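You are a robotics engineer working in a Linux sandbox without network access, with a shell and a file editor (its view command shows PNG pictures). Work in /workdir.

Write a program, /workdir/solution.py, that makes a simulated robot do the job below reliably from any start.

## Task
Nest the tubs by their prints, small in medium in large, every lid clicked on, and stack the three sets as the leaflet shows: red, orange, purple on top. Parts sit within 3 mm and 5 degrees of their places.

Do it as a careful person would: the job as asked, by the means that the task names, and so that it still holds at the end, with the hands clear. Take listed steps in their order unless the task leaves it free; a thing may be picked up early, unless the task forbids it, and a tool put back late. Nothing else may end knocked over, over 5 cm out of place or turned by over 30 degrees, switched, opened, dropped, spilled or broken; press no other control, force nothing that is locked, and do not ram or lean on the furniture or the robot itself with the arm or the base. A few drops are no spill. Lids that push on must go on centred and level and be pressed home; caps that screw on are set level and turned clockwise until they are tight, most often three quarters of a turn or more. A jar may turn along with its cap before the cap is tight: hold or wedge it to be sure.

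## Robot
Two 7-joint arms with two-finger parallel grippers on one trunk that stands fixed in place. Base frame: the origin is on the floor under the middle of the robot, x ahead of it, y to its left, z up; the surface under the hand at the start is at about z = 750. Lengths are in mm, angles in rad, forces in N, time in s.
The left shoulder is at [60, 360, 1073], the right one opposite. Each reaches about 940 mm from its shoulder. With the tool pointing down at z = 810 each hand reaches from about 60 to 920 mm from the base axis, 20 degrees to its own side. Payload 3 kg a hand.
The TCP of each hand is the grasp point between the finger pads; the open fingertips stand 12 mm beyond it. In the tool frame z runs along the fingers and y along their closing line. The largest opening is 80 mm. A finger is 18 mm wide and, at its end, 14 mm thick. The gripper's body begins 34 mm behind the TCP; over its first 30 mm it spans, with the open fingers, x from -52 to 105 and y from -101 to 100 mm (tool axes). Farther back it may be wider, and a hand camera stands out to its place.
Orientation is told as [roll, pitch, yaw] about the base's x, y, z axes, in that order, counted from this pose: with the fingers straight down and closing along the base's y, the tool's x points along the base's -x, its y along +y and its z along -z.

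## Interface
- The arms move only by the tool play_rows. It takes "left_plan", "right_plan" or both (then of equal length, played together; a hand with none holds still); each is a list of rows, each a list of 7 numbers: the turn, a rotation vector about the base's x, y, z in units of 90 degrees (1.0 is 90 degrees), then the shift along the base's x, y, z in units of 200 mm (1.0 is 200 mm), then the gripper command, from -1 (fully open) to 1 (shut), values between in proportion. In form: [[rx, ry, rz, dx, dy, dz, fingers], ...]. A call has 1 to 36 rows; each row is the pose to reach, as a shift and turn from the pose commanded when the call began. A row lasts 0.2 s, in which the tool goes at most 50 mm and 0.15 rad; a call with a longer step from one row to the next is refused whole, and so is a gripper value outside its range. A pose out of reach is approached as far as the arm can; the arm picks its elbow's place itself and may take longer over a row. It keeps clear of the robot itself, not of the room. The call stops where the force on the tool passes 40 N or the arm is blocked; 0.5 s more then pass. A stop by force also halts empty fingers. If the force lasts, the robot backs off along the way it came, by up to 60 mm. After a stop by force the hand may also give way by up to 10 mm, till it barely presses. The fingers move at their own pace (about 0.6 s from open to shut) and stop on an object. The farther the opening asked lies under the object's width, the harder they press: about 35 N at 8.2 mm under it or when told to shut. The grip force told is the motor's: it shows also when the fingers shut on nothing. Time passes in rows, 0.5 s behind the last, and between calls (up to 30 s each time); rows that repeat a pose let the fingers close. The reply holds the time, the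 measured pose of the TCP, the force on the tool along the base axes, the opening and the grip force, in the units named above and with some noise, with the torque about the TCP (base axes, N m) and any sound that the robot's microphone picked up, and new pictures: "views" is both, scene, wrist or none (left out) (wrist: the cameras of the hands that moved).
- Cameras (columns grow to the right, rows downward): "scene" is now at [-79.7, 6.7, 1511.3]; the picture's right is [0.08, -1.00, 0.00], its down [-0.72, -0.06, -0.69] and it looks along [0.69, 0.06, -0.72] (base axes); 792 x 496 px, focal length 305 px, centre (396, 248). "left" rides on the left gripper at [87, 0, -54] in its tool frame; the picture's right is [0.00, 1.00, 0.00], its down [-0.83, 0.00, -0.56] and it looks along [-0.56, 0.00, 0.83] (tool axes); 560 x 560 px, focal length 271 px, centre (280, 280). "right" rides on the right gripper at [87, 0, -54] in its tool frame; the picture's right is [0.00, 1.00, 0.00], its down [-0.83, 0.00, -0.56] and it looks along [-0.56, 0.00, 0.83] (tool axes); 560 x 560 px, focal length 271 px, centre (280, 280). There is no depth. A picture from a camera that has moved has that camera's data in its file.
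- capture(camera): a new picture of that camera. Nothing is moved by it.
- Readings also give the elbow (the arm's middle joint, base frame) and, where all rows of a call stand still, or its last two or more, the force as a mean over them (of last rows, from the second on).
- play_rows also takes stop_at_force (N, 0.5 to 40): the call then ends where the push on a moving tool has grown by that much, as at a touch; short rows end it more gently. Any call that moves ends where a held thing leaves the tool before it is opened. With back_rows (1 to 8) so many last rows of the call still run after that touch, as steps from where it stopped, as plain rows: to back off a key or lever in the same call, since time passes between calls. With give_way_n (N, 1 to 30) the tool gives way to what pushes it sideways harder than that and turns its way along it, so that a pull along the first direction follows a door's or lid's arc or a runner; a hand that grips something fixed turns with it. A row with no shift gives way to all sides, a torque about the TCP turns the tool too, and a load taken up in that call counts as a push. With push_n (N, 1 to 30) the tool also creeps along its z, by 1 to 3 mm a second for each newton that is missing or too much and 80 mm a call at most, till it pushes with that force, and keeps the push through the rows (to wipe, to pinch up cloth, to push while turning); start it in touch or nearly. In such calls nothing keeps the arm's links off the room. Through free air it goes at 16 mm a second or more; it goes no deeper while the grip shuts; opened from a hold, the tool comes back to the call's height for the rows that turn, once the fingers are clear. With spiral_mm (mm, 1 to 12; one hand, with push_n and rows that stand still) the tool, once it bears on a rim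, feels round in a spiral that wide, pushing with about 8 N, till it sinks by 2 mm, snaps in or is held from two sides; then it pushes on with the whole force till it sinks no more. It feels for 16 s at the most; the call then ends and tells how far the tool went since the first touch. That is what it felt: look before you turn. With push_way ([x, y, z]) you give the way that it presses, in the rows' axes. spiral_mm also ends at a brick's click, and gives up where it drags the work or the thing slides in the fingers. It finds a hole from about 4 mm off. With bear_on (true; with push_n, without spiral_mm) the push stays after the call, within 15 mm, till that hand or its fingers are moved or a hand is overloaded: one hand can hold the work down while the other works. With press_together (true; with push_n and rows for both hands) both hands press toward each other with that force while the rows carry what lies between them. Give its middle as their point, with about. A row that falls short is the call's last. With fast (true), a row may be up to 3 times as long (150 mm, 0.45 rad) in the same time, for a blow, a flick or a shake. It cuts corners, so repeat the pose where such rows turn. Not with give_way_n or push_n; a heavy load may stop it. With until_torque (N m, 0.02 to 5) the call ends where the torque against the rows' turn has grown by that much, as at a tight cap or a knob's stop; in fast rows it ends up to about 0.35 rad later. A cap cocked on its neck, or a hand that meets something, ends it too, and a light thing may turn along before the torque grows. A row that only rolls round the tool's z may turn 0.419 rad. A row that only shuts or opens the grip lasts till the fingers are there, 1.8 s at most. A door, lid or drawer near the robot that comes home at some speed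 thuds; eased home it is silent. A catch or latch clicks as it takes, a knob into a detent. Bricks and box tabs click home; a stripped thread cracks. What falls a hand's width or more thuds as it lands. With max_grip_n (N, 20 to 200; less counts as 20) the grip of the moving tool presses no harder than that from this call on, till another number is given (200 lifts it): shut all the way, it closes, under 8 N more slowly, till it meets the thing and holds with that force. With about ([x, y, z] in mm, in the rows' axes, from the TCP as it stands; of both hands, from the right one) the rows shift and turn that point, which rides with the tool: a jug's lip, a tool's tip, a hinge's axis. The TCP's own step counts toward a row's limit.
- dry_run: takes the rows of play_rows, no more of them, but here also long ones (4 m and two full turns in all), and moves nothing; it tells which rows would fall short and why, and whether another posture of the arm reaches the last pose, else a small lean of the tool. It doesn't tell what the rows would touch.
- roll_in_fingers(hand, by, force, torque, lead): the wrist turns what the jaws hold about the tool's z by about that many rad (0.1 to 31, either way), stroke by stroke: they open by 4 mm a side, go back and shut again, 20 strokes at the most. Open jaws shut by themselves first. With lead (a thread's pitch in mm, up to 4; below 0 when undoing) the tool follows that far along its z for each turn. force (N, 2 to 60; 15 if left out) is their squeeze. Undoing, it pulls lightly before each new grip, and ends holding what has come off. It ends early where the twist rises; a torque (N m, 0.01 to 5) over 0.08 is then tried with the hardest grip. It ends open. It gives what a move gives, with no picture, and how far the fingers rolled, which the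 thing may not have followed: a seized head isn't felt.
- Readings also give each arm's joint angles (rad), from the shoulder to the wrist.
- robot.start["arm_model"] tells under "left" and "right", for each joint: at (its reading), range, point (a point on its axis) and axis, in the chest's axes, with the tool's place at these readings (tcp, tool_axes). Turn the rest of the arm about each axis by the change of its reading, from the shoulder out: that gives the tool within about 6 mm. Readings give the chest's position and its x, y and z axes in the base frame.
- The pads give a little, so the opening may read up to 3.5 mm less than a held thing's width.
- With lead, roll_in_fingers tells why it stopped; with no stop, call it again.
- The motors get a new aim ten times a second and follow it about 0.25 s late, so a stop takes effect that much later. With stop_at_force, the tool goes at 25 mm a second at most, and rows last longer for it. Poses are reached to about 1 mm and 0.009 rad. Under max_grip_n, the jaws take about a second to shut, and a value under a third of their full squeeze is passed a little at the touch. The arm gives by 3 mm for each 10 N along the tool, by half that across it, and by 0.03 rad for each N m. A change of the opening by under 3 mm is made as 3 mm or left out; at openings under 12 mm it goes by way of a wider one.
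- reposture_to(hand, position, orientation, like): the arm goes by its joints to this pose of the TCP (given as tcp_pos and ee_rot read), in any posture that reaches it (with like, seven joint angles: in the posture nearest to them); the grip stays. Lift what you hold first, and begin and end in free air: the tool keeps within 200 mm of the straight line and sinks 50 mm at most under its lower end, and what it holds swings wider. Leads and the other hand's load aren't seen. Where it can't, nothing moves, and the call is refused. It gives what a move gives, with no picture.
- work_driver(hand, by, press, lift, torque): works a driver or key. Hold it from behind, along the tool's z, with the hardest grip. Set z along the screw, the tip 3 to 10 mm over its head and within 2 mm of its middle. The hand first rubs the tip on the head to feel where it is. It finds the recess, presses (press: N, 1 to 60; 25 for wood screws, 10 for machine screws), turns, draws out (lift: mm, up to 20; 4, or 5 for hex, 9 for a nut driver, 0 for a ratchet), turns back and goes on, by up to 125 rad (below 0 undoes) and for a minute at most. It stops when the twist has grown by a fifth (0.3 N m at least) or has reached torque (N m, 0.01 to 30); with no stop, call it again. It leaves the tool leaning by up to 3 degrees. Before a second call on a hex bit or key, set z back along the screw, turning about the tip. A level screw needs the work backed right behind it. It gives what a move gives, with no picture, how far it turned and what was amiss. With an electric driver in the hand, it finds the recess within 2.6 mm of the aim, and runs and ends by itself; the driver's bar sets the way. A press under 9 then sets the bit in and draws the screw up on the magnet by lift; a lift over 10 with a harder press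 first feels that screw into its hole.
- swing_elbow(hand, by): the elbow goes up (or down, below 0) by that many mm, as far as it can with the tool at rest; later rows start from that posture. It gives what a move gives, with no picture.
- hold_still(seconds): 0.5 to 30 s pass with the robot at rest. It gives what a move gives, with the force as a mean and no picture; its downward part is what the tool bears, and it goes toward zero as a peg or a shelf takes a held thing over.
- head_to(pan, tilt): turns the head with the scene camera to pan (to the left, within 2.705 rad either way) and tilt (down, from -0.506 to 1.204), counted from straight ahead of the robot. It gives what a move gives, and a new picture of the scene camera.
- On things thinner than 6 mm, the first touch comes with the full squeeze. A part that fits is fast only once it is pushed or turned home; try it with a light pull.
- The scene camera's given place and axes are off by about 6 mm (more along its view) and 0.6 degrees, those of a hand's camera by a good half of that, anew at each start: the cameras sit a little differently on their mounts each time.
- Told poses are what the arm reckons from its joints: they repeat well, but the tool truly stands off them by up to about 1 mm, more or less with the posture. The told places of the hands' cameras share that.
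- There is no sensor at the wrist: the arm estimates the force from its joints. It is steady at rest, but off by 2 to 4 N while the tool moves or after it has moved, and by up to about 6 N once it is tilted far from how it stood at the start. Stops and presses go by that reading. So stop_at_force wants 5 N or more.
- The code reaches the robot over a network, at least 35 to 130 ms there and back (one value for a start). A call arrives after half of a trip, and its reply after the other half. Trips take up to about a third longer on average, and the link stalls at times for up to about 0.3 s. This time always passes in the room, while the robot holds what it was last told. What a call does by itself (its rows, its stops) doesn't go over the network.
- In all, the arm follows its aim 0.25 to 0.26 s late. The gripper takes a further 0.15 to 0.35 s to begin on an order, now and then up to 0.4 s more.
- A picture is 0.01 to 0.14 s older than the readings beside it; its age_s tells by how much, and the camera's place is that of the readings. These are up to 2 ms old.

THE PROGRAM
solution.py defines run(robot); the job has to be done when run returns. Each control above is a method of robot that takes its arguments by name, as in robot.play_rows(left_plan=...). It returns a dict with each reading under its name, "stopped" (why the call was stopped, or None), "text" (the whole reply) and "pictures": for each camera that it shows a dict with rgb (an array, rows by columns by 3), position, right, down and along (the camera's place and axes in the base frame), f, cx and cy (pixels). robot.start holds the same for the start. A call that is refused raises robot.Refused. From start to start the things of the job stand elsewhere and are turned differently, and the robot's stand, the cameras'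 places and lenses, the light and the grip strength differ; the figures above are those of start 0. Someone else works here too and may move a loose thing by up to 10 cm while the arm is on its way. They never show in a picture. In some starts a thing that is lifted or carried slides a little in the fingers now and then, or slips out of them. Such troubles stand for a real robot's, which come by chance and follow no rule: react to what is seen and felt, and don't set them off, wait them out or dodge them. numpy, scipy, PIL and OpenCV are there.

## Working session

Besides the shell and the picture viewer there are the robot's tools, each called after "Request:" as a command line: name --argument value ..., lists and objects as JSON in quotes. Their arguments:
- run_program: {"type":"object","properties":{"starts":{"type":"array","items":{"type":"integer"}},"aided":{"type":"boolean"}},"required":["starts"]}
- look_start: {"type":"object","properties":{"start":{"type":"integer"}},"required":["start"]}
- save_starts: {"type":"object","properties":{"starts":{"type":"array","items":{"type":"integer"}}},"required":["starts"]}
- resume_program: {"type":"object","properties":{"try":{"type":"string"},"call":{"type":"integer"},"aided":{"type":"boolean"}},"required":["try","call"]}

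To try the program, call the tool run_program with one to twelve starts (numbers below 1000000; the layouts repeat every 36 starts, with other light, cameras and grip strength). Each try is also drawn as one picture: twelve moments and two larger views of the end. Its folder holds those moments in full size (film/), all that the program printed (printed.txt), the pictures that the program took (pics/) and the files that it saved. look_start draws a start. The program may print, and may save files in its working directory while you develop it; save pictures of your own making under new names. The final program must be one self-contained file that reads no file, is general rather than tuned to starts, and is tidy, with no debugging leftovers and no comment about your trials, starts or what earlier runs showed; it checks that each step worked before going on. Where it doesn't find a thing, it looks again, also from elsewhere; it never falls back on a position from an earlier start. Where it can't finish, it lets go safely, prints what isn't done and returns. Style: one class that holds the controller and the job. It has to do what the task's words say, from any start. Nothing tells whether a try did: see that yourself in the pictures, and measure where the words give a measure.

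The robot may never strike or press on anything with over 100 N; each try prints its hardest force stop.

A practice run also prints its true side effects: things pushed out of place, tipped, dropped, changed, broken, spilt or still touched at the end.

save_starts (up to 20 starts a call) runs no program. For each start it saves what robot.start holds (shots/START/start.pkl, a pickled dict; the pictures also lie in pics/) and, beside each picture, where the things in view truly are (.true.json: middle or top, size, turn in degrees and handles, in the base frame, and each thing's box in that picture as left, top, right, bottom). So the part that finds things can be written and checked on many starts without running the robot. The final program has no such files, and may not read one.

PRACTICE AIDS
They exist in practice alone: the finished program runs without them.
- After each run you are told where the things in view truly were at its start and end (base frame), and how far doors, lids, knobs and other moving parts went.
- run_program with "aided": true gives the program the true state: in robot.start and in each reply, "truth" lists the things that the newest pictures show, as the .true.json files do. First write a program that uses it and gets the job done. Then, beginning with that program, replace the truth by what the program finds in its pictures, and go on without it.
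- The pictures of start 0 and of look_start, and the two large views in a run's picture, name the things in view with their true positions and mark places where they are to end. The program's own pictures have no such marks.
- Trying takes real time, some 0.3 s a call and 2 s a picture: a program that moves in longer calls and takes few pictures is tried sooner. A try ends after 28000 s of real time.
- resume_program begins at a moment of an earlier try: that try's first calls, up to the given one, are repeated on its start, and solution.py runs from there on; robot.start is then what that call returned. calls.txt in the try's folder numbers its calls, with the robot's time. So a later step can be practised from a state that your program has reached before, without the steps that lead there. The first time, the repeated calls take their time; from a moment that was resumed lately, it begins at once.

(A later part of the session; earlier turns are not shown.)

Request:
resume_program --try "020_start13" --call 249 --aided true

```text
start 13: the program ran to its end; ended at 441 s after 145 calls; force stops 0; side effects: none; picture: runs/021_start13/film.png
truly, at the start (base frame, mm): large printed tub middle [893.0, 80.0, 784.0], turned -147.0 degrees; medium printed tub middle [720.0, 238.0, 778.0], turned -90.0 degrees; small printed tub middle [579.0, 327.0, 772.0], turned -88.0 degrees; large orange print tub middle [766.0, 661.0, 789.0], turned -90.0 degrees; medium orange print tub middle [681.0, 519.0, 783.0], turned -90.0 degrees; small orange print tub middle [535.0, 679.0, 777.0], turned -90.0 degrees; large grape print tub middle [738.0, -243.0, 789.0], turned -89.0 degrees; medium grape print tub middle [649.0, -103.0, 783.0], turned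 -89.0 degrees; small grape print tub middle [507.0, -267.0, 777.0], turned -89.0 degrees; large lid middle [728.0, 379.0, 755.0], turned -90.0 degrees; medium lid middle [656.0, 34.0, 755.0], turned -90.0 degrees; small lid middle [598.0, 167.0, 755.0], turned -88.0 degrees; large orange lid middle [556.0, 533.0, 760.0], turned -90.0 degrees; medium orange lid middle [642.0, 669.0, 760.0], turned -90.0 degrees; small orange lid middle [784.0, 517.0, 760.0], turned -90.0 degrees; large purple lid middle [524.0, -120.0, 760.0], turned -89.0 degrees
truly, at the end (base frame, mm): large printed tub middle [407.0, 75.0, 784.0], turned -116.0 degrees; medium printed tub middle [406.0, 73.0, 781.0], turned -63.0 degrees; large orange print tub middle [406.0, 75.0, 851.0], turned -133.0 degrees; medium orange print tub middle [681.0, 519.0, 783.0], turned -90.0 degrees; small orange print tub middle [535.0, 679.0, 777.0], turned -90.0 degrees; large grape print tub middle [738.0, -243.0, 789.0], turned -89.0 degrees; medium grape print tub middle [649.0, -103.0, 783.0], turned -89.0 degrees; small grape print tub middle [507.0, -267.0, 777.0], turned -89.0 degrees; large lid middle [407.0, 75.0, 816.0], turned -139.0 degrees; large orange lid middle [556.0, 533.0, 760.0], turned -90.0 degrees; medium orange lid middle [642.0, 669.0, 760.0], turned -90.0 degrees; small orange lid middle [784.0, 517.0, 760.0], turned -90.0 degrees; large purple lid middle [524.0, -120.0, 760.0], turned -89.0 degrees; medium purple lid middle [614.0, -254.0, 760.0], turned -89.0 degrees; small purple lid middle [752.0, -99.0, 760.0], turned -89.0 degrees; porridge oats box middle [582.0, -440.0, 857.0], turned -63.0 degrees
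```

```bash
cd /workdir && cat runs/021_start13/printed.txt; grep -v "capture\|fit \|=>" runs/021_start13/log.txt | sed -e 's/q\[.*\]//' | cut -c1-220 | head -150
```

```text
pick large orange tub
grasp_turn large orange tub
  #1 t=313 l [769.1, 656.4, 960.8] [0.0, 0.004, 0.791] F[-1.6, 1.0, 0.7] w65.1 0.0   
       TRUTH rLt(407,75,784|68 t0 y-142) rMt(406,74,781|56 t0 y-90) rSt(405,73,778|44 t0 y-86) rSl(405,73,798|9 t0 y-86) rMl(406,74,807|9 t0 y-30) rLl(407,75,816|9 t0 y-165)
  #2 t=314 l [769.3, 655.8, 929.8] [0.0, 0.0, 0.789] F[-1.5, -0.7, 0.3] w65.1 0.1   
  #4 t=316 l [766.6, 660.9, 868.3] [0.0, 0.0, 0.789] F[-1.1, -1.6, 0.2] w65.1 0.1   
  #5 t=317 l [766.2, 660.8, 845.1] [0.0, 0.0, 0.787] F[0.0, 0.2, -0.6] w65.1 0.0   
  #7 t=319 l [766.4, 660.6, 820.3] [0.0, 0.0, 0.787] F[-0.5, 0.6, 0.4] w65.1 0.0   
  #8 t=320 l [766.3, 660.6, 820.3] [0.002, 0.0, 0.787] F[-0.5, 0.6, 0.5] w77.7 0.0   
  #10 t=322 l [766.0, 660.8, 847.6] [0.0, 0.0, 0.787] F[-1.2, 0.7, -1.5] w77.7 0.0   
still_held
     likeness large orange tub 0.54
     hang [ -0.   -0.  -64.8]
bring large orange tub
find_stack large red lid 
  #12 t=323 l [766.3, 660.4, 1054.5] [0.0, 0.0, 0.79] F[-0.5, 0.3, -1.7] w77.7 0.1   
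  #13 t=327 l [487.0, 74.1, 1054.4] [0.005, 0.0, 0.0] F[-1.5, 0.9, 0.1] w77.7 0.0   
  #15 t=328 l [407.1, 75.0, 1054.2] [0.0, 0.0, 0.002] F[-0.7, -0.3, -1.9] w77.7 0.0   
       TRUTH rLt(407,75,784|68 t0 y-142) rMt(406,74,781|56 t0 y-90) rSt(405,73,778|44 t0 y-86) rSl(405,73,798|9 t0 y-86) rMl(406,74,807|9 t0 y-30) rLl(407,75,816|9 t0 y-165) oLt(407,75,1024|68 t0 y-135)
  #16 t=329 l [406.5, 75.2, 896.7] [0.003, 0.004, 0.0] F[-2.4, 1.3, -0.1] w77.7 0.0   
       TRUTH rLt(407,75,784|68 t0 y-142) rMt(406,74,781|56 t0 y-90) rSt(405,73,778|44 t0 y-86) rSl(405,73,798|9 t0 y-86) rMl(406,74,807|9 t0 y-30) rLl(407,75,816|9 t0 y-165) oLt(406,75,867|68 t0 y-135)
still_held
     likeness large orange tub 0.45
     hang [ -0.   -0.  -64.8]
set_down large orange tub
  #18 t=330 l [406.2, 75.2, 888.9] [0.002, 0.002, 0.0] F[-1.0, -0.8, -1.1] w77.7 0.0   
       TRUTH rLt(407,75,784|68 t0 y-142) rMt(406,74,781|56 t0 y-90) rSt(405,73,778|44 t0 y-86) rSl(405,73,798|9 t0 y-86) rMl(406,74,807|9 t0 y-30) rLl(407,75,816|9 t0 y-165) oLt(406,75,859|68 t0 y-135)
  #19 t=332 l [406.4, 75.3, 881.2] [0.003, 0.004, 0.0] F[-0.3, -0.7, -0.5] w77.7 0.0   stopped in row 9 (left hand): the force on the tool changed by as much
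       TRUTH rLt(407,75,784|68 t0 y-143) rMt(406,74,781|56 t0 y-90) rSt(405,73,778|44 t0 y-86) rSl(405,73,798|9 t0 y-86) rMl(406,74,807|9 t0 y-30) rLl(407,75,816|9 t0 y-165) oLt(406,75,851|68 t0 y-135)
SET DOWN
  #20 t=334 l [406.5, 75.3, 881.0] [0.002, 0.004, 0.0] F[-0.3, -0.1, -0.6] w77.7 0.1  hold_still 
  #22 t=335 l [406.7, 75.1, 880.7] [0.002, 0.004, 0.0] F[-0.5, 0.0, 2.0] w77.5 0.0   
       TRUTH rLt(407,75,784|68 t0 y-143) rMt(406,74,781|56 t0 y-90) rSt(405,73,778|44 t0 y-87) rSl(405,73,798|9 t0 y-87) rMl(406,74,807|9 t0 y-30) rLl(407,75,816|9 t0 y-166) oLt(406,75,851|68 t0 y-135)
  #24 t=336 l [406.9, 74.8, 880.4] [0.002, 0.002, 0.0] F[0.0, 0.0, 4.1] w77.2 0.1   
       TRUTH rLt(406,75,784|68 t0 y-144) rMt(406,74,781|56 t0 y-91) rSt(405,73,778|44 t0 y-87) rSl(405,73,798|9 t0 y-87) rMl(406,74,807|9 t0 y-31) rLl(406,75,816|9 t0 y-167) oLt(406,75,851|69 t0 y-135)
  #26 t=337 l [407.3, 74.5, 880.1] [0.002, 0.0, 0.0] F[-1.0, -0.2, 6.0] w77.4 0.1   
       TRUTH rLt(407,75,784|68 t0 y-144) rMt(406,74,781|56 t0 y-91) rSt(405,73,778|44 t0 y-88) rSl(405,73,798|9 t0 y-87) rMl(406,74,807|9 t0 y-31) rLl(407,75,816|9 t0 y-167) oLt(407,75,851|70 t0 y-135)
  #28 t=338 l [407.4, 74.7, 879.3] [0.002, 0.002, 0.0] F[-2.2, -0.8, 8.9] w77.2 0.0   
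       TRUTH rLt(407,75,784|68 t0 y-144) rMt(406,74,781|56 t0 y-91) rSt(405,73,778|44 t0 y-88) rSl(405,73,798|9 t0 y-88) rMl(406,74,807|9 t0 y-31) rLl(407,75,816|9 t0 y-167) oLt(407,75,851|69 t0 y-135)
       TRUTH rLt(407,75,784|68 t0 y-144) rMt(406,74,781|56 t0 y-91) rSt(405,73,778|44 t0 y-88) rSl(405,73,797|9 t0 y-88) rMl(406,74,807|9 t0 y-31) rLl(407,75,815|9 t0 y-167) oLt(407,75,851|69 t0 y-135)
ROTATE pressed
  #30 t=339 l [407.4, 74.4, 878.9] [0.0, -0.002, 0.066] F[-1.4, -1.6, 8.8] w77.2 0.0   
       TRUTH rLt(407,75,784|68 t0 y-141) rMt(406,73,781|56 t0 y-88) rSt(406,72,778|44 t0 y-84) rSl(406,72,798|9 t0 y-84) rMl(406,73,807|9 t0 y-28) rLl(407,75,816|9 t0 y-164) oLt(407,75,850|69 t0 y-131)
  #32 t=340 l [407.2, 74.8, 878.2] [0.0, -0.007, 0.136] F[-2.4, 0.4, 11.8] w76.7 0.0   
       TRUTH rLt(407,75,784|68 t0 y-139) rMt(406,73,781|56 t0 y-86) rSt(406,72,778|44 t0 y-82) rSl(406,72,798|9 t0 y-82) rMl(406,73,807|9 t0 y-26) rLl(407,75,816|9 t0 y-162) oLt(407,75,850|68 t0 y-127)
       TRUTH rLt(407,75,784|68 t0 y-139) rMt(406,73,781|56 t0 y-86) rSt(406,73,778|44 t0 y-82) rSl(406,73,798|9 t0 y-82) rMl(406,73,807|9 t0 y-26) rLl(407,75,816|9 t0 y-162) oLt(407,75,850|68 t0 y-127)
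  #34 t=340 l [406.8, 74.8, 878.2] [0.0, -0.005, 0.208] F[-1.6, -0.3, 5.9] w77.4 0.0   
       TRUTH rLt(407,75,784|68 t0 y-136) rMt(406,74,781|56 t0 y-82) rSt(406,73,778|44 t0 y-79) rSl(406,73,798|9 t0 y-78) rMl(406,74,807|9 t0 y-22) rLl(407,75,816|9 t0 y-158) oLt(407,75,850|68 t0 y-123)
  #36 t=341 l [406.6, 74.8, 878.3] [0.0, -0.007, 0.278] F[-1.2, -0.7, 5.6] w77.5 0.1   
       TRUTH rLt(406,75,784|68 t0 y-132) rMt(406,73,781|56 t0 y-78) rSt(406,72,778|44 t0 y-75) rSl(406,72,798|9 t0 y-75) rMl(406,73,807|9 t0 y-18) rLl(406,75,816|9 t0 y-154) oLt(406,75,850|68 t0 y-119)
  #38 t=342 l [407.4, 74.7, 878.3] [-0.002, -0.009, 0.347] F[-0.2, 0.5, 6.4] w77.4 0.0   
       TRUTH rLt(407,75,784|68 t0 y-128) rMt(407,73,781|56 t0 y-74) rSt(407,72,778|44 t0 y-71) rSl(406,72,798|9 t0 y-71) rMl(407,73,807|9 t0 y-15) rLl(407,75,816|10 t0 y-151) oLt(407,75,850|68 t0 y-115)
  #40 t=343 l [407.0, 74.5, 878.3] [0.002, -0.006, 0.418] F[-0.2, 1.1, 8.5] w77.5 0.0   
       TRUTH rLt(407,75,784|68 t0 y-124) rMt(406,73,781|56 t0 y-70) rSt(406,72,778|44 t0 y-67) rSl(406,72,798|9 t0 y-67) rMl(406,73,807|9 t0 y-11) rLl(407,75,816|9 t0 y-147) oLt(407,75,850|68 t0 y-111)
  #42 t=344 l [407.3, 74.3, 878.3] [0.0, -0.009, 0.484] F[-0.9, -0.8, 6.7] w77.5 0.1   
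       TRUTH rLt(407,75,784|68 t0 y-121) rMt(407,73,781|56 t0 y-67) rSt(407,72,778|44 t0 y-64) rSl(407,72,798|9 t0 y-64) rMl(407,73,807|9 t0 y-7) rLl(407,75,816|10 t0 y-143) oLt(407,75,850|68 t0 y-107)
  #44 t=345 l [407.5, 74.3, 878.5] [0.0, -0.007, 0.555] F[-0.2, 0.1, 6.9] w77.5 0.0   
       TRUTH rLt(407,75,784|68 t0 y-117) rMt(407,73,781|56 t0 y-63) rSt(407,72,778|44 t0 y-60) rSl(407,72,798|9 t0 y-60) rMl(407,73,807|9 t0 y-3) rLl(407,75,816|9 t0 y-139) oLt(407,75,850|68 t0 y-103)
  #46 t=345 l [406.5, 75.2, 878.7] [0.002, -0.005, 0.56] F[-1.3, 1.0, 1.8] w77.5 0.0   
       TRUTH rLt(406,75,784|68 t0 y-117) rMt(406,74,781|56 t0 y-63) rSt(406,73,778|44 t0 y-60) rSl(406,73,798|9 t0 y-59) rMl(406,74,807|9 t0 y-3) rLl(406,75,816|9 t0 y-139) oLt(406,75,850|68 t0 y-103)
leave large orange tub 
  #48 t=347 l [406.5, 75.4, 878.9] [-0.002, -0.004, 0.56] F[0.0, 0.9, 0.6] w67.5 0.0   
       TRUTH rLt(406,75,784|68 t0 y-117) rMt(406,74,781|56 t0 y-63) rSt(406,73,778|44 t0 y-60) rSl(406,73,798|9 t0 y-59) rMl(406,74,807|9 t0 y-3) rLl(406,75,816|9 t0 y-139) oLt(406,75,850|69 t0 y-103)
  #49 t=348 l [406.4, 74.6, 900.6] [-0.002, -0.004, 0.56] F[-0.9, 0.0, 0.3] w67.5 0.1   
RELEASED
  #50 t=349 l [406.4, 74.6, 900.5] [-0.002, -0.002, 0.56] F[-1.0, 0.1, 0.2] w67.5 0.1  hold_still 
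  #52 t=351 l [406.5, 74.6, 900.5] [-0.002, -0.002, 0.56] F[-0.9, 0.1, 0.3] w67.5 0.1  hold_still 
  #54 t=352 l [406.5, 74.6, 900.5] [-0.002, -0.002, 0.56] F[-0.8, 0.1, 0.2] w67.5 0.0  hold_still 
  #56 t=353 l [406.5, 74.6, 900.5] [-0.002, -0.002, 0.56] F[-0.9, 0.2, 0.2] w67.5 0.1  hold_still 
  #58 t=355 l [406.5, 74.6, 900.5] [-0.002, -0.002, 0.56] F[-0.8, 0.1, 0.2] w67.5 0.1  hold_still 
  #60 t=356 l [406.5, 74.6, 900.5] [-0.002, -0.002, 0.56] F[-1.0, 0.2, 0.3] w67.5 0.0  hold_still 
inspect large orange tub 
find_stack large red lid 
  #62 t=357 l [406.1, 75.4, 1022.8] [-0.003, -0.002, 0.562] F[-0.1, 0.7, -1.0] w67.5 0.0   
  #63 t=358 l [461.4, 75.0, 1023.6] [0.002, -0.003, 0.0] F[-1.9, 0.4, 1.0] w67.5 0.0   
SUM large orange tub left seen rest 0.9  to seat [0.17 0.16 0.99] to base [0.17 0.16] base z 750.0 t 358.4
  #65 t=360 l [407.0, 74.8, 1023.3] [0.0, -0.005, 0.004] F[-0.9, 0.3, -0.1] w63.6 0.1   
  #66 t=361 l [406.6, 75.1, 909.5] [-0.003, -0.002, 0.005] F[-0.3, 0.0, 0.7] w63.6 0.1   
  #67 t=363 l [406.7, 75.0, 881.3] [-0.003, -0.003, 0.004] F[-0.7, -0.3, 0.5] w63.6 0.0   
  #68 t=364 l [406.7, 75.0, 880.9] [-0.003, -0.002, 0.004] F[-0.6, -0.3, 0.5] w78.0 0.0   
       TRUTH rLt(406,75,784|68 t0 y-117) rMt(406,73,781|56 t0 y-63) rSt(406,72,778|44 t0 y-60) rSl(406,72,798|9 t0 y-59) rMl(406,73,807|9 t0 y-3) rLl(406,75,816|9 t0 y-139) oLt(406,75,850|69 t0 y-103)
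  #69 t=365 l [406.6, 75.2, 888.5] [-0.003, -0.002, 0.004] F[-1.6, -0.1, -1.0] w78.0 0.1   
       TRUTH rLt(406,75,784|68 t0 y-117) rMt(406,73,781|56 t0 y-63) rSt(406,72,778|44 t0 y-60) rSl(406,72,798|9 t0 y-59) rMl(406,73,807|9 t0 y-3) rLl(406,75,816|9 t0 y-139) oLt(406,75,858|68 t0 y-103)
  #70 t=366 l [406.6, 75.2, 888.3] [-0.003, -0.002, -0.133] F[-1.3, 0.1, -1.0] w78.0 0.1   
       TRUTH rLt(406,75,784|68 t0 y-117) rMt(406,73,781|56 t0 y-63) rSt(406,72,778|44 t0 y-60) rSl(406,72,798|9 t0 y-59) rMl(406,73,807|9 t0 y-3) rLl(406,75,816|9 t0 y-139) oLt(406,75,858|68 t0 y-111)
set_down large orange tub
  #71 t=368 l [406.7, 74.8, 881.5] [-0.002, -0.002, -0.129] F[-1.5, 1.0, 0.3] w78.0 0.1   stopped in row 8 (left hand): the force on the tool changed by as much
       TRUTH rLt(407,75,784|68 t0 y-116) rMt(406,73,781|56 t0 y-63) rSt(406,72,778|44 t0 y-59) rSl(406,72,798|9 t0 y-59) rMl(406,73,807|9 t0 y-3) rLl(407,75,816|9 t0 y-139) oLt(406,75,851|69 t0 y-110)
leave large orange tub 
  #72 t=370 l [406.7, 74.8, 881.4] [-0.002, -0.002, -0.129] F[-1.4, 1.3, -0.4] w68.0 0.0   
       TRUTH rLt(407,75,784|68 t0 y-116) rMt(406,73,781|56 t0 y-63) rSt(406,72,778|44 t0 y-59) rSl(406,72,798|9 t0 y-59) rMl(406,73,807|9 t0 y-3) rLl(407,75,816|9 t0 y-139) oLt(406,75,851|69 t0 y-111)
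  #73 t=371 l [406.4, 74.9, 903.3] [-0.002, -0.003, -0.129] F[-1.7, 0.9, -1.9] w68.0 0.1   
RELEASED -7.5
  #74 t=372 l [406.4, 74.9, 903.2] [-0.002, -0.002, -0.129] F[-1.7, 0.7, -1.6] w68.0 0.0  hold_still 
  #76 t=373 l [406.4, 74.9, 903.2] [-0.002, -0.002, -0.129] F[-1.6, 0.6, -1.7] w68.0 0.1  hold_still 
  #78 t=375 l [406.4, 74.9, 903.2] [-0.002, -0.002, -0.129] F[-1.7, 0.9, -1.7] w68.0 0.2  hold_still 
  #80 t=376 l [406.4, 74.9, 903.2] [-0.002, -0.002, -0.129] F[-1.7, 0.7, -1.7] w68.0 0.0  hold_still 
inspect large orange tub 
find_stack large red lid 
  #82 t=377 l [406.5, 74.5, 1023.5] [-0.005, -0.004, -0.129] F[-0.8, 1.2, -1.4] w68.0 0.0   
  #83 t=379 l [460.5, 74.3, 1023.7] [-0.002, -0.004, -0.002] F[-0.2, -0.6, -1.1] w68.0 0.0   
SUM large orange tub left seen rest 1.6  to seat [-0.42  0.21  2.02] to base [-0.42  0.21] base z 750.0 t 379.0
  #85 t=381 l [405.6, 74.8, 1023.6] [-0.004, -0.002, -0.002] F[-1.5, 1.0, 0.5] w63.1 0.0   
  #86 t=382 l [405.1, 74.6, 910.1] [-0.002, -0.002, -0.002] F[-0.5, 0.7, -0.5] w63.1 0.1   
  #87 t=384 l [406.3, 74.4, 882.7] [-0.002, -0.004, -0.002] F[-0.4, 0.1, 0.1] w63.1 0.1   
  #88 t=385 l [406.2, 74.5, 882.5] [-0.002, -0.004, -0.002] F[-0.5, 0.1, -0.1] w78.2 0.2   
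       TRUTH rLt(407,74,784|68 t0 y-116) rMt(406,73,781|56 t0 y-63) rSt(406,72,778|44 t0 y-59) rSl(406,72,798|9 t0 y-59) rMl(406,73,807|9 t0 y-3) rLl(407,74,816|9 t0 y-139) oLt(406,75,851|69 t0 y-111)
  #89 t=386 l [406.0, 74.6, 889.5] [-0.002, -0.004, -0.002] F[-2.0, 0.9, -0.6] w78.2 0.0   
       TRUTH rLt(407,74,784|68 t0 y-116) rMt(406,73,781|56 t0 y-63) rSt(406,72,778|44 t0 y-59) rSl(406,72,798|9 t0 y-59) rMl(406,73,807|9 t0 y-3) rLl(407,74,816|9 t0 y-139) oLt(406,75,859|69 t0 y-111)
  #90 t=387 l [406.0, 74.5, 889.3] [-0.002, -0.002, -0.131] F[-1.2, 1.1, -0.7] w78.2 0.0   
       TRUTH rLt(407,74,784|68 t0 y-116) rMt(406,73,781|56 t0 y-63) rSt(406,72,778|44 t0 y-59) rSl(406,72,798|9 t0 y-59) rMl(406,73,807|9 t0 y-3) rLl(407,74,816|9 t0 y-139) oLt(406,75,859|69 t0 y-118)
set_down large orange tub
  #91 t=390 l [406.3, 74.4, 881.6] [-0.002, -0.002, -0.129] F[-2.0, 1.2, 1.3] w78.2 0.1   stopped in row 9 (left hand): the force on the tool changed by as much
       TRUTH rLt(406,75,784|68 t0 y-116) rMt(406,73,781|56 t0 y-63) rSt(406,72,778|44 t0 y-59) rSl(406,72,798|9 t0 y-59) rMl(406,73,807|9 t0 y-3) rLl(406,75,816|9 t0 y-138) oLt(406,75,851|69 t0 y-118)
leave large orange tub 
  #92 t=391 l [406.2, 74.4, 881.6] [-0.002, -0.002, -0.129] F[-1.9, 1.1, 0.8] w67.2 0.0   
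  #93 t=392 l [405.8, 74.7, 903.4] [-0.002, -0.003, -0.129] F[-1.4, 2.3, 0.0] w67.2 0.0   
RELEASED -7.5
  #94 t=393 l [405.8, 74.8, 903.2] [-0.002, -0.002, -0.129] F[-1.5, 2.2, 0.1] w67.2 0.0  hold_still 
  #96 t=395 l [405.8, 74.8, 903.2] [-0.002, -0.002, -0.129] F[-1.5, 2.1, 0.0] w67.2 0.0  hold_still 
  #98 t=396 l [405.8, 74.7, 903.2] [-0.002, -0.002, -0.129] F[-1.4, 2.2, 0.0] w67.2 0.0  hold_still 
  #100 t=397 l [405.8, 74.7, 903.2] [-0.002, -0.002, -0.129] F[-1.6, 2.2, 0.0] w67.2 0.1  hold_still 
inspect large orange tub 
find_stack large red lid 
  #102 t=399 l [407.2, 74.6, 1022.8] [-0.003, -0.002, -0.129] F[-1.2, 1.0, 0.6] w67.2 0.0   
  #103 t=400 l [462.8, 75.2, 1023.2] [0.002, 0.004, -0.002] F[-1.6, -0.2, 0.1] w67.2 0.0   
SUM large orange tub left seen rest 1.1  to seat [ 0.45 -0.34  0.99] to base [ 0.45 -0.34] base z 750.0 t 400.3
  #105 t=402 l [407.0, 74.1, 1023.2] [0.0, 0.002, -0.002] F[-1.0, -0.5, -1.0] w63.2 0.1   
  #106 t=403 l [406.7, 74.4, 908.6] [0.002, 0.004, -0.002] F[-1.4, 0.3, -0.5] w63.2 0.1   
  #107 t=404 l [407.0, 74.4, 880.7] [0.002, 0.004, -0.004] F[-0.1, -0.9, 0.2] w63.2 0.0   
  #108 t=406 l [406.9, 74.4, 880.7] [0.002, 0.004, -0.004] F[-0.2, -0.7, -0.1] w77.9 0.0   
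  #109 t=407 l [406.8, 74.8, 887.9] [0.002, 0.004, -0.004] F[-1.0, 0.2, -2.1] w77.7 0.1   
       TRUTH rLt(406,75,784|68 t0 y-116) rMt(406,73,781|56 t0 y-63) rSt(406,72,778|44 t0 y-59) rSl(406,72,798|9 t0 y-59) rMl(406,73,807|9 t0 y-3) rLl(406,75,816|9 t0 y-138) oLt(406,75,858|69 t0 y-118)
  #110 t=408 l [406.9, 74.8, 887.8] [0.002, 0.004, -0.138] F[-1.3, 0.7, -0.5] w77.7 0.1   
       TRUTH rLt(406,75,784|68 t0 y-116) rMt(406,73,781|56 t0 y-63) rSt(406,72,778|44 t0 y-59) rSl(406,72,798|9 t0 y-59) rMl(406,73,807|9 t0 y-3) rLl(406,75,816|9 t0 y-138) oLt(406,75,858|69 t0 y-126)
set_down large orange tub
  #111 t=410 l [406.9, 74.5, 880.8] [0.002, 0.003, -0.134] F[-0.3, 1.4, -0.5] w77.5 0.0   stopped in row 8 (left hand): the force on the tool changed by as much
       TRUTH rLt(406,75,784|68 t0 y-117) rMt(406,73,781|56 t0 y-63) rSt(406,72,778|44 t0 y-60) rSl(406,72,798|9 t0 y-60) rMl(406,73,807|9 t0 y-3) rLl(406,75,816|9 t0 y-139) oLt(406,75,851|69 t1 y-125)
leave large orange tub 
  #112 t=411 l [406.9, 74.5, 880.8] [0.002, 0.003, -0.134] F[-0.4, 1.3, -0.1] w67.7 0.1   
  #113 t=412 l [406.7, 74.7, 902.9] [0.002, 0.003, -0.134] F[0.0, -0.2, -0.1] w67.7 0.0   
RELEASED -7.5
  #114 t=414 l [406.7, 74.7, 903.1] [0.002, 0.003, -0.134] F[0.0, -0.1, -0.1] w67.7 0.0  hold_still 
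  #116 t=415 l [406.7, 74.7, 903.1] [0.002, 0.003, -0.134] F[0.0, -0.2, 0.0] w67.7 0.1  hold_still 
  #118 t=416 l [406.7, 74.7, 903.1] [0.002, 0.003, -0.134] F[0.0, -0.3, -0.1] w67.7 0.1  hold_still 
  #120 t=418 l [406.7, 74.7, 903.1] [0.002, 0.003, -0.134] F[-0.1, -0.2, 0.0] w67.7 0.1  hold_still 
inspect large orange tub 
find_stack large red lid 
  #122 t=419 l [406.3, 74.2, 1023.4] [0.0, 0.003, -0.134] F[-1.2, 0.4, -0.8] w67.7 0.0   
  #123 t=420 l [460.7, 75.0, 1023.3] [-0.003, 0.0, 0.002] F[-1.6, -0.3, -0.1] w67.7 0.1   
```

```bash
cd /workdir && sed -n '141,480p' runs/020_start13/log.txt | grep -v "capture\|=> \|^find_stack\|^grasp\|^inspect\|^true_up\|^still\|^bring" | sed -e 's/q\[[^]]*\]//' | cut -c1-170 | awk '/^set_down/{p=1} /^add/{p=0; print} p||/fit/' | grep -v "from \[[5-8]" | head -150
```

```text
add medium red tub
     fit large red tub from [406.98  79.7  750.  ] -> [407.22  75.93 749.48] 0.99 ('TRUE', [407.0, 76.0], [750.0, 818.0], 0)
set_down medium red tub
  #115 t=157 l [407.5, 76.0, 813.1] [0.007, 0.002, 0.002] F[-1.0, -0.5, 0.1] w58.3 0.1   
  #116 t=160 l [407.2, 76.0, 804.7] [0.004, 0.0, 0.0] F[-1.5, 0.1, -0.5] w58.1 0.1   stopped in row 11 (left hand): the force on the tool changed by as muc
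leave medium red tub 
  #117 t=161 l [407.2, 76.0, 804.7] [0.004, 0.0, 0.0] F[-1.2, 0.3, -0.3] w47.3 0.1   
  #118 t=162 l [406.2, 76.7, 826.1] [0.004, 0.002, 0.001] F[-0.3, 1.8, -0.8] w47.3 0.0   
  #119 t=164 l [406.6, 77.1, 957.6] [0.002, 0.002, 0.001] F[0.4, 0.8, -2.0] w47.3 0.1   
  #120 t=165 l [461.9, 76.4, 957.2] [0.004, 0.002, 0.001] F[-0.4, 1.3, -1.1] w47.3 0.1   
     fit large red tub from [407.22  75.93 749.48] -> [407.33  75.62 750.24] 1.0 ('TRUE', [407.0, 76.0], [750.0, 818.0], 0)
     fit medium red tub from [407.31  75.69 753.24] -> [407.01  75.99 752.76] 0.96 ('TRUE', [407.0, 76.0], [753.0, 809.0], 0)
SUM medium red tub left seen rest -0.6  to seat [-0.41  0.39  0.  ] to base [-0.41  0.39] base z 750.2 t 164.7
add small red tub
     fit large red tub from [407.33  75.62 750.24] -> [407.27  75.59 749.97] 1.0 ('TRUE', [407.0, 76.0], [750.0, 818.0], 0)
set_down small red tub
  #139 t=184 l [407.7, 75.4, 806.0] [0.002, 0.003, 0.001] F[-1.6, -0.5, -0.2] w34.3 0.1   
  #140 t=187 l [407.3, 75.8, 795.8] [0.002, 0.003, 0.001] F[-0.3, 1.2, 0.5] w34.3 0.0   stopped in row 11 (left hand): the force on the tool changed by as muc
leave small red tub 
  #141 t=188 l [407.3, 75.8, 795.8] [0.004, 0.003, 0.001] F[-0.1, 0.9, -0.1] w24.3 0.1   
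  #142 t=189 l [407.9, 76.1, 818.2] [0.002, 0.002, 0.002] F[-0.7, 0.3, -0.6] w24.3 0.2   
  #143 t=190 l [407.1, 76.3, 957.5] [0.0, 0.004, 0.002] F[-0.9, 0.6, -1.3] w24.3 0.1   
  #144 t=191 l [462.6, 76.6, 958.4] [-0.005, -0.002, 0.001] F[-3.0, 0.2, -0.5] w24.3 0.1   
     fit large red tub from [407.27  75.59 749.97] -> [407.51  75.58 750.26] 1.0 ('TRUE', [407.0, 76.0], [750.0, 818.0], 0)
     fit small red tub from [407.54  75.79 756.26] -> [406.52  75.4  755.98] 0.92 ('TRUE', [406.0, 76.0], [756.0, 800.0], 0)
SUM small red tub left seen rest -1.6  to seat [-1.04 -0.17  0.  ] to base [-1.04 -0.17] base z 750.3 t 191.3
add small red lid
     fit large red tub from [407.51  75.58 750.26] -> [407.31  75.4  749.74] 1.0 ('TRUE', [407.0, 76.0], [750.0, 818.0], 0)
     fit small red tub from [406.27  75.23 755.74] -> [405.53  75.11 755.74] 0.79 ('TRUE', [406.0, 76.0], [756.0, 800.0], 0)
     fit small red lid from [405.4  75.6 829.4] -> [404.89  75.63 827.58] 0.88 ('TRUE', [405.0, 76.0], [828.0, 838.0], 0)
set_down small red lid
  #163 t=212 l [406.0, 74.7, 819.5] [-0.004, -0.002, -0.002] F[-0.5, -0.3, -1.3] w31.3 0.1   
  #164 t=214 l [406.3, 75.7, 814.4] [-0.004, -0.002, -0.002] F[-1.6, 0.8, 0.2] w31.3 0.0   stopped in row 7 (left hand): the force on the tool changed by as much
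press
  #165 t=214 l [406.5, 75.5, 814.2] [-0.004, -0.002, 0.0] F[-2.3, 1.6, 4.8] w31.3 0.1   
  #166 t=216 l [406.2, 75.9, 811.2] [-0.004, -0.002, 0.0] F[-2.9, 1.1, 4.5] w31.1 0.0   
  #167 t=217 l [407.1, 75.6, 811.0] [-0.004, -0.004, 0.0] F[-1.6, 0.6, 6.5] w31.3 0.1   
  #168 t=218 l [407.4, 75.1, 810.7] [-0.005, -0.005, 0.0] F[-1.6, 0.2, 11.4] w31.3 0.0   
  #169 t=219 l [406.8, 74.9, 809.7] [-0.004, -0.005, 0.0] F[-1.8, -0.2, 14.9] w31.3 0.1    heard: snap
  #170 t=221 l [405.7, 75.8, 810.4] [-0.002, -0.002, -0.002] F[-0.6, -1.2, 0.1] w31.3 0.1   
leave small red lid 
  #171 t=222 l [406.2, 74.8, 811.3] [-0.004, -0.002, -0.002] F[-0.3, -0.5, -1.0] w31.3 0.1   
  #172 t=223 l [406.2, 74.8, 811.3] [-0.004, -0.002, -0.002] F[-0.2, -0.6, -0.9] w21.2 0.1   
  #173 t=224 l [405.9, 75.7, 833.0] [-0.004, -0.002, 0.0] F[-0.6, 0.6, -0.6] w21.2 0.0   
  #174 t=225 l [405.8, 75.0, 956.8] [-0.005, -0.002, 0.0] F[-0.6, -0.6, -0.5] w21.2 0.0   
  #175 t=226 l [461.5, 74.9, 957.3] [-0.002, 0.006, 0.0] F[-2.2, 0.2, -1.5] w21.2 0.0   
     fit large red tub from [407.31  75.4  749.74] -> [407.59  75.6  750.11] 1.0 ('TRUE', [407.0, 76.0], [750.0, 818.0], 0)
     fit small red lid from [405.48  76.03 792.61] -> [405.8   74.47 792.84] 1.0 ('TRUE', [405.0, 74.0], [793.0, 802.0], 0)
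SUM small red lid left seen rest -0.7 clicked to seat [-1.75 -1.14  0.  ] to base [-1.75 -1.14] base z 750.1 t 226.1
  #177 t=227 l [405.1, 74.3, 956.9] [-0.004, 0.002, 0.0] F[-0.4, 0.1, -2.2] w16.2 0.0   
  #178 t=228 l [405.0, 74.4, 843.2] [-0.002, 0.003, -0.002] F[-2.2, 1.0, 0.1] w16.2 0.1   
  #179 t=230 l [405.6, 74.1, 814.9] [0.0, 0.003, -0.002] F[0.2, -0.4, 0.2] w16.2 0.0   
  #180 t=232 l [405.9, 73.9, 810.3] [0.0, 0.002, -0.002] F[-0.6, -0.4, -0.4] w16.2 0.0   stopped in row 7 (left hand): the force on the tool changed by as much
  #181 t=234 l [406.0, 73.9, 810.4] [0.0, 0.002, -0.002] F[-1.0, -0.7, -0.6] w31.3 0.0   
  #182 t=235 l [405.7, 73.9, 816.6] [0.0, 0.002, -0.002] F[-1.2, 0.7, -1.8] w31.3 0.0   
  #183 t=236 l [407.2, 75.7, 816.6] [0.0, 0.003, -0.002] F[-0.7, -0.1, -0.8] w31.3 0.1   
set_down small red lid
  #184 t=238 l [407.4, 75.6, 810.4] [0.0, 0.002, -0.002] F[-2.1, 0.1, 0.3] w31.3 0.1   stopped in row 8 (left hand): the force on the tool changed by as much
leave small red lid 
  #185 t=238 l [407.5, 75.6, 811.3] [0.0, 0.002, -0.002] F[-2.2, 0.0, -0.9] w31.3 0.0   
  #186 t=240 l [407.5, 75.6, 811.3] [0.0, 0.002, -0.002] F[-2.3, 0.2, -0.6] w20.2 0.1   
  #187 t=241 l [407.1, 75.7, 832.9] [-0.001, 0.003, -0.002] F[-1.5, -0.8, -0.7] w20.2 0.0   
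  #188 t=242 l [407.1, 75.5, 958.0] [-0.003, 0.004, 0.0] F[-0.4, 0.0, -0.4] w20.2 0.0   
  #189 t=243 l [463.4, 76.2, 958.1] [-0.002, 0.005, 0.0] F[-1.1, 0.7, 0.0] w20.2 0.2   
     fit large red tub from [407.59  75.6  750.11] -> [407.58  75.67 749.98] 1.0 ('TRUE', [407.0, 76.0], [750.0, 818.0], 0)
     fit small red lid from [407.38  75.67 792.48] -> [406.92  75.45 792.74] 0.99 ('TRUE', [407.0, 75.0], [793.0, 802.0], 0)
SUM small red lid left seen rest 0.0 clicked to seat [-0.62 -0.24  0.  ] to base [-0.62 -0.24] base z 750.0 t 243.0
add medium red lid
     fit large red tub from [407.58  75.67 749.98] -> [407.45  75.51 750.02] 1.0 ('TRUE', [407.0, 76.0], [750.0, 818.0], 0)
     fit medium red tub from [407.03  75.9  753.02] -> [407.24  75.61 753.02] 1.0 ('TRUE', [407.0, 76.0], [753.0, 809.0], 0)
     fit medium red lid from [406.7  75.4 829.8] -> [407.    75.83 828.39] 0.85 ('TRUE', [406.0, 75.0], [828.0, 839.0], 1)
set_down medium red lid
  #208 t=263 l [406.7, 74.8, 829.0] [0.002, 0.002, 0.002] F[-0.8, 1.0, 0.2] w55.1 0.1   
  #209 t=264 l [407.2, 74.9, 825.9] [0.007, -0.002, 0.005] F[-1.1, 0.7, -1.1] w55.1 0.1   stopped in row 6 (left hand): the force on the tool changed by as much
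press
  #210 t=265 l [406.6, 74.9, 824.0] [0.005, 0.0, 0.004] F[-1.2, 0.3, 0.9] w55.1 0.1   
  #211 t=266 l [407.0, 74.6, 823.6] [0.0, -0.002, 0.003] F[-0.5, 1.5, 4.2] w55.1 0.0   
  #212 t=268 l [407.2, 74.6, 823.4] [0.002, -0.003, 0.003] F[-1.1, -0.3, 7.3] w55.1 0.1   
  #213 t=269 l [406.8, 75.7, 819.3] [0.004, -0.002, 0.004] F[-0.9, -0.4, 2.7] w55.1 0.1    heard: snap
  #214 t=269 l [406.8, 75.7, 819.3] [0.004, -0.002, 0.004] F[-0.5, -0.7, -0.4] w55.1 0.1   
leave medium red lid 
  #215 t=270 l [406.7, 74.7, 821.0] [0.004, -0.002, 0.004] F[-1.0, 0.3, -0.9] w55.1 0.0   
  #216 t=271 l [406.8, 74.7, 821.0] [0.004, -0.002, 0.004] F[-1.0, 0.2, -0.6] w45.1 0.0   
  #217 t=272 l [406.6, 75.2, 842.9] [0.004, -0.002, 0.005] F[-0.8, 1.5, -1.1] w45.1 0.0   
  #218 t=274 l [406.6, 74.8, 957.5] [0.002, 0.0, 0.004] F[-1.2, -0.6, -1.4] w45.1 0.0   
  #219 t=275 l [462.2, 76.5, 958.0] [-0.003, 0.001, -0.005] F[-1.8, 0.4, 0.0] w45.1 0.1   
     fit large red tub from [407.45  75.51 750.02] -> [407.76  75.5  750.26] 1.0 ('TRUE', [408.0, 76.0], [750.0, 818.0], 0)
     fit medium red lid from [407.41  76.12 801.76] -> [406.92  74.77 801.28] 1.0 ('TRUE', [407.0, 75.0], [802.0, 811.0], 0)
SUM medium red lid left seen rest -0.6 clicked to seat [-0.93 -0.7   0.  ] to base [-0.93 -0.7 ] base z 750.3 t 274.6
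add large red lid
     fit large red tub from [407.76  75.5  750.26] -> [407.53  75.43 750.23] 1.0 ('TRUE', [408.0, 76.0], [750.0, 818.0], 0)
     fit large red lid from [407.5  74.8 830.5] -> [407.05  75.12 829.38] 1.0 ('TRUE', [407.0, 75.0], [829.0, 839.0], 0)
set_down large red lid
  #238 t=298 l [408.0, 75.2, 838.4] [0.0, 0.0, -0.002] F[0.2, 0.0, -0.2] w75.1 0.1   
  #239 t=299 l [408.1, 74.9, 832.6] [-0.002, 0.0, -0.004] F[-1.6, 1.5, 0.6] w75.1 0.0   stopped in row 7 (left hand): the force on the tool changed by as much
press
  #240 t=300 l [408.4, 74.9, 832.5] [-0.002, -0.002, -0.002] F[-1.9, 2.1, 4.9] w75.1 0.1   
  #241 t=302 l [408.3, 74.8, 832.3] [0.0, -0.003, -0.002] F[-1.1, 3.2, 9.9] w75.1 0.0   
  #242 t=303 l [407.6, 75.3, 828.2] [0.0, -0.002, -0.002] F[-1.9, 1.9, 6.0] w75.1 0.1    heard: snap
  #243 t=303 l [407.6, 75.2, 828.3] [0.002, 0.0, -0.002] F[-1.8, 1.4, 0.4] w75.1 0.1   
leave large red lid 
  #244 t=304 l [407.3, 75.5, 829.5] [0.0, 0.0, -0.004] F[-1.1, 1.0, -1.6] w75.1 0.1   
  #245 t=306 l [407.3, 75.6, 829.6] [0.0, 0.0, -0.004] F[-1.6, 0.7, -0.7] w65.1 0.1   
  #246 t=307 l [407.1, 75.6, 851.8] [0.0, 0.0, -0.004] F[-0.3, 0.2, -1.4] w65.1 0.0   
  #247 t=308 l [406.9, 75.8, 960.0] [-0.003, 0.0, -0.002] F[-0.4, -0.3, -1.9] w65.1 0.2   
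  #248 t=309 l [462.8, 76.1, 959.4] [0.0, 0.004, -0.002] F[-2.1, -0.9, 0.4] w65.1 0.0   
     fit large red lid from [407.15  75.52 810.73] -> [407.07  74.85 810.28] 1.0 ('TRUE', [407.0, 75.0], [811.0, 820.0], 0)
SUM large red lid left seen rest -0.6 clicked to seat [-0.55 -0.56  0.  ] to base [-0.55 -0.56] base z 750.2 t 308.9
```

```bash
cd /workdir && grep -v "capture\|=>" runs/021_start13/log.txt | sed -e 's/q\[.*\]//' | cut -c1-220 | grep "SUM\|fit large orange" ; tail -12 runs/021_start13/log.txt | cut -c1-220;  sed -n '842,968p' runs/020_start13/log.txt | grep "grasp_turn =>\|fit large\|SUM\|stopped\|snap" | sed -e 's/q\[[^]]*\]//' | cut -c1-170; grep "fit large purple tub\|fit large orange" runs/020_start13/log.txt | sed -e 's/from \[[^]]*\]//' | cut -c1-150
```

```text
     fit large orange tub from [769.  656.  752.5] -> [766.35 660.75 755.5 ] 1.0 ('TRUE', [766.0, 661.0], [755.0, 823.0], 0)
     fit large orange tub from [766.35 660.75 755.5 ] -> [767.16 660.28 755.5 ] 1.0 ('TRUE', [766.0, 661.0], [755.0, 823.0], 0)
     fit large orange tub from [406.31  75.05 815.5 ] -> [406.36  75.18 816.49] 1.0 ('TRUE', [406.0, 75.0], [816.0, 885.0], 0)
SUM large orange tub left seen rest 0.9  to seat [0.17 0.16 0.99] to base [0.17 0.16] base z 750.0 t 358.4
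     fit large orange tub from [407.23  74.64 815.5 ] -> [406.31  75.06 817.52] 1.0 ('TRUE', [406.0, 75.0], [817.0, 886.0], 0)
SUM large orange tub left seen rest 1.6  to seat [-0.42  0.21  2.02] to base [-0.42  0.21] base z 750.0 t 379.0
     fit large orange tub from [405.59  74.15 815.5 ] -> [406.47  74.26 816.49] 1.0 ('TRUE', [406.0, 75.0], [816.0, 885.0], 0)
SUM large orange tub left seen rest 1.1  to seat [ 0.45 -0.34  0.99] to base [ 0.45 -0.34] base z 750.0 t 400.3
     fit large orange tub from [406.93  74.67 815.5 ] -> [406.24  74.54 817.6 ] 1.0 ('TRUE', [406.0, 75.0], [817.0, 886.0], 1)
SUM large orange tub left seen rest 1.1  to seat [ 0.19 -0.24  2.1 ] to base [ 0.19 -0.24] base z 750.0 t 420.1
     fit large orange tub from [406.38  74.34 815.5 ] -> [406.44  74.8  817.18] 1.0 ('TRUE', [406.0, 75.0], [816.0, 887.0], 2)
SUM large orange tub left seen rest 1.4  to seat [ 0.01 -0.03  1.68] to base [ 0.01 -0.03] base z 750.0 t 441.2
  #140 t=438 l [405.8, 75.2, 903.5] [-0.002, 0.0, -0.133] F[-1.2, -0.1, -2.2] w68.2 0.0 q[0.31 0.   0.38] hold_still 
  #141 capture pic46
inspect large orange tub 
find_stack large red lid 
  #142 t=439 l [405.5, 74.3, 1023.6] [-0.005, -0.002, -0.133] F[-1.1, 0.2, -1.6] w68.2 0.1 q[ 0.33 -0.26  0.35]  
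  #143 t=441 l [460.9, 75.6, 1023.9] [0.004, -0.002, 0.004] F[-0.7, 0.6, -0.4] w68.2 0.1 q[ 0.27 -0.12  0.34]  
  #144 capture pic47
     fit large red lid from [406.05  74.78 810.5 ] -> [406.4   74.83 810.7 ] 0.92 ('TRUE', [407.0, 75.0], [811.0, 820.0], 0)
  find_stack => 
     fit large orange tub from [406.38  74.34 815.5 ] -> [406.44  74.8  817.18] 1.0 ('TRUE', [406.0, 75.0], [816.0, 887.0], 2)
  inspect => True
SUM large orange tub left seen rest 1.4  to seat [ 0.01 -0.03  1.68] to base [ 0.01 -0.03] base z 750.0 t 441.2
  grasp_turn => [0. 0. 0.]
     fit large orange lid from [560.07 526.92 752.5 ] -> [555.99 533.63 755.81] 1.0 ('TRUE', [556.0, 533.0], [755.0, 764.0], 0)
     fit large orange lid from [555.99 533.63 755.81] -> [556.43 533.63 755.81] 0.98 ('TRUE', [556.0, 533.0], [755.0, 764.0], 0)
  #420 t=531 l [555.9, 533.8, 773.4] [-0.002, 0.0, -0.007] F[-1.3, 1.0, 0.1] w60.4 0.1   stopped in row 7 (left hand): the force on the tool changed by as much
     fit large orange lid from [555.2 533.9 784.2] -> [556.08 534.09 783.05] 1.0 ('TRUE', [556.0, 533.0], [783.0, 792.0], 0)
     fit large orange tub from [407.27  74.23 817.44] -> [406.63  74.33 817.58] 1.0 ('TRUE', [407.0, 75.0], [816.0, 886.0], 1)
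     fit large orange lid from [406.2  73.5 896.7] -> [407.24  73.91 895.67] 0.93 ('TRUE', [407.0, 74.0], [895.0, 906.0], 1)
  #431 t=546 l [405.9, 73.5, 899.7] [0.004, 0.002, 0.007] F[-1.3, -0.3, -0.1] w75.3 0.1   stopped in row 8 (left hand): the force on the tool changed by as much
  #438 t=554 l [406.5, 73.5, 894.2] [0.003, -0.004, 0.005] F[-1.3, 2.0, 19.8] w75.5 0.1    heard: snap
     fit large orange lid from [406.04  74.71 878.08] -> [405.28  73.63 876.71] 1.0 ('TRUE', [405.0, 74.0], [877.0, 887.0], 0)
SUM large orange lid left seen rest -1.1 clicked to seat [-1.58 -0.87  0.  ] to base [-1.57 -1.09] base z 752.1 t 561.5
  grasp_turn => [  0.   0. -60.]
     fit large purple tub from [ 739.78 -238.49  752.5 ] -> [ 737.52 -243.    755.46] 1.0 ('TRUE', [738.0, -243.0], [755.0, 823.0], 0)
     fit large purple tub from [ 737.52 -243.    755.46] -> [ 737.68 -242.94  755.46] 0.87 ('TRUE', [738.0, -243.0], [755.0, 823.0], 0)
     fit large orange lid from [405.03  73.69 878.08] -> [404.84  73.56 875.82] 1.0 ('TRUE', [405.0, 74.0], [877.0, 887.0], 0)
  #466 t=587 r [405.5, 74.6, 949.4] [-0.003, -0.002, -0.002] F[2.2, -0.6, 1.9] w77.9 0.0   stopped in row 9 (right hand): the force on the tool changed by as muc
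     fit large orange lid from [404.78  73.54 878.08] -> [405.07  73.48 876.77] 0.93 ('TRUE', [405.0, 74.0], [877.0, 887.0], 0)
     fit large purple tub from [405.63  74.52 883.08] -> [405.31  73.79 883.94] 1.0 ('TRUE', [406.0, 74.0], [883.0, 952.0], 0)
SUM large purple tub right seen rest 1.1  to seat [-0.23 -0.19  0.  ] to base [-1.02 -0.73] base z 752.1 t 591.8
     fit large orange tub  -> [766.53 660.4  756.01] 1.0 ('TRUE', [766.0, 661.0], [755.0, 823.0], 0)
     fit large orange tub  -> [766.53 660.22 756.01] 1.0 ('TRUE', [766.0, 661.0], [755.0, 823.0], 0)
     fit large orange tub  -> [406.63  74.99 817.83] 1.0 ('TRUE', [407.0, 75.0], [816.0, 886.0], 1)
     fit large orange tub  -> [406.56  74.97 817.52] 1.0 ('TRUE', [407.0, 75.0], [816.0, 886.0], 1)
     fit large orange tub  -> [406.66  74.86 817.64] 1.0 ('TRUE', [407.0, 75.0], [816.0, 886.0], 1)
     fit large orange tub  -> [406.61  74.74 817.3 ] 1.0 ('TRUE', [407.0, 75.0], [816.0, 886.0], 1)
     fit large orange tub  -> [406.94  74.88 817.28] 1.0 ('TRUE', [407.0, 75.0], [816.0, 886.0], 1)
     fit large orange tub  -> [406.68  74.87 817.43] 1.0 ('TRUE', [407.0, 75.0], [816.0, 886.0], 1)
     fit large orange tub  -> [406.86  74.74 817.46] 1.0 ('TRUE', [407.0, 75.0], [817.0, 886.0], 1)
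     fit large orange tub  -> [407.12  74.83 817.44] 1.0 ('TRUE', [407.0, 75.0], [817.0, 886.0], 0)
     fit large orange tub  -> [406.88  74.85 817.46] 1.0 ('TRUE', [407.0, 75.0], [817.0, 886.0], 0)
     fit large orange tub  -> [406.98  74.3  817.56] 1.0 ('TRUE', [407.0, 75.0], [816.0, 886.0], 1)
     fit large orange tub  -> [407.27  74.23 817.44] 1.0 ('TRUE', [407.0, 75.0], [816.0, 886.0], 1)
     fit large orange lid  -> [555.99 533.63 755.81] 1.0 ('TRUE', [556.0, 533.0], [755.0, 764.0], 0)
     fit large orange lid  -> [556.43 533.63 755.81] 0.98 ('TRUE', [556.0, 533.0], [755.0, 764.0], 0)
     fit large orange lid  -> [556.08 534.09 783.05] 1.0 ('TRUE', [556.0, 533.0], [783.0, 792.0], 0)
     fit large orange tub  -> [406.63  74.33 817.58] 1.0 ('TRUE', [407.0, 75.0], [816.0, 886.0], 1)
     fit large orange lid  -> [407.24  73.91 895.67] 0.93 ('TRUE', [407.0, 74.0], [895.0, 906.0], 1)
     fit large orange lid  -> [405.28  73.63 876.71] 1.0 ('TRUE', [405.0, 74.0], [877.0, 887.0], 0)
     fit large purple tub  -> [ 737.52 -243.    755.46] 1.0 ('TRUE', [738.0, -243.0], [755.0, 823.0], 0)
     fit large purple tub  -> [ 737.68 -242.94  755.46] 0.87 ('TRUE', [738.0, -243.0], [755.0, 823.0], 0)
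     fit large orange lid  -> [404.84  73.56 875.82] 1.0 ('TRUE', [405.0, 74.0], [877.0, 887.0], 0)
     fit large orange lid  -> [405.07  73.48 876.77] 0.93 ('TRUE', [405.0, 74.0], [877.0, 887.0], 0)
     fit large purple tub  -> [405.31  73.79 883.94] 1.0 ('TRUE', [406.0, 74.0], [883.0, 952.0], 0)
     fit large purple tub  -> [405.19  73.66 883.42] 1.0 ('TRUE', [406.0, 74.0], [883.0, 952.0], 0)
     fit large purple tub  -> [405.49  73.65 883.94] 1.0 ('TRUE', [406.0, 74.0], [883.0, 953.0], 1)
     fit large purple tub  -> [405.16  73.73 884.05] 1.0 ('TRUE', [406.0, 74.0], [882.0, 953.0], 1)
     fit large purple tub  -> [405.13  73.77 883.49] 1.0 ('TRUE', [406.0, 74.0], [882.0, 953.0], 1)
     fit large purple tub  -> [405.46  74.08 883.88] 1.0 ('TRUE', [406.0, 74.0], [882.0, 953.0], 1)
     fit large purple tub  -> [405.26  73.84 884.07] 1.0 ('TRUE', [406.0, 74.0], [882.0, 954.0], 1)
     fit large purple tub  -> [404.65  73.69 884.07] 1.0 ('TRUE', [406.0, 74.0], [882.0, 954.0], 1)
     fit large purple tub  -> [405.24  74.11 883.86] 1.0 ('TRUE', [406.0, 74.0], [882.0, 954.0], 1)
     fit large purple tub  -> [405.44  74.45 883.86] 1.0 ('TRUE', [406.0, 75.0], [882.0, 954.0], 1)
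     fit large purple tub  -> [406.23  74.23 884.08] 1.0 ('TRUE', [406.0, 75.0], [882.0, 954.0], 1)
     fit large purple tub  -> [405.13  74.35 883.4 ] 1.0 ('TRUE', [406.0, 75.0], [882.0, 954.0], 1)
     fit large purple tub  -> [405.57  74.81 884.  ] 1.0 ('TRUE', [406.0, 75.0], [882.0, 954.0], 1)
     fit large purple tub  -> [405.81  74.95 884.08] 1.0 ('TRUE', [406.0, 75.0], [882.0, 953.0], 1)
     fit large purple tub  -> [406.01  74.42 883.37] 1.0 ('TRUE', [406.0, 75.0], [882.0, 953.0], 1)
```

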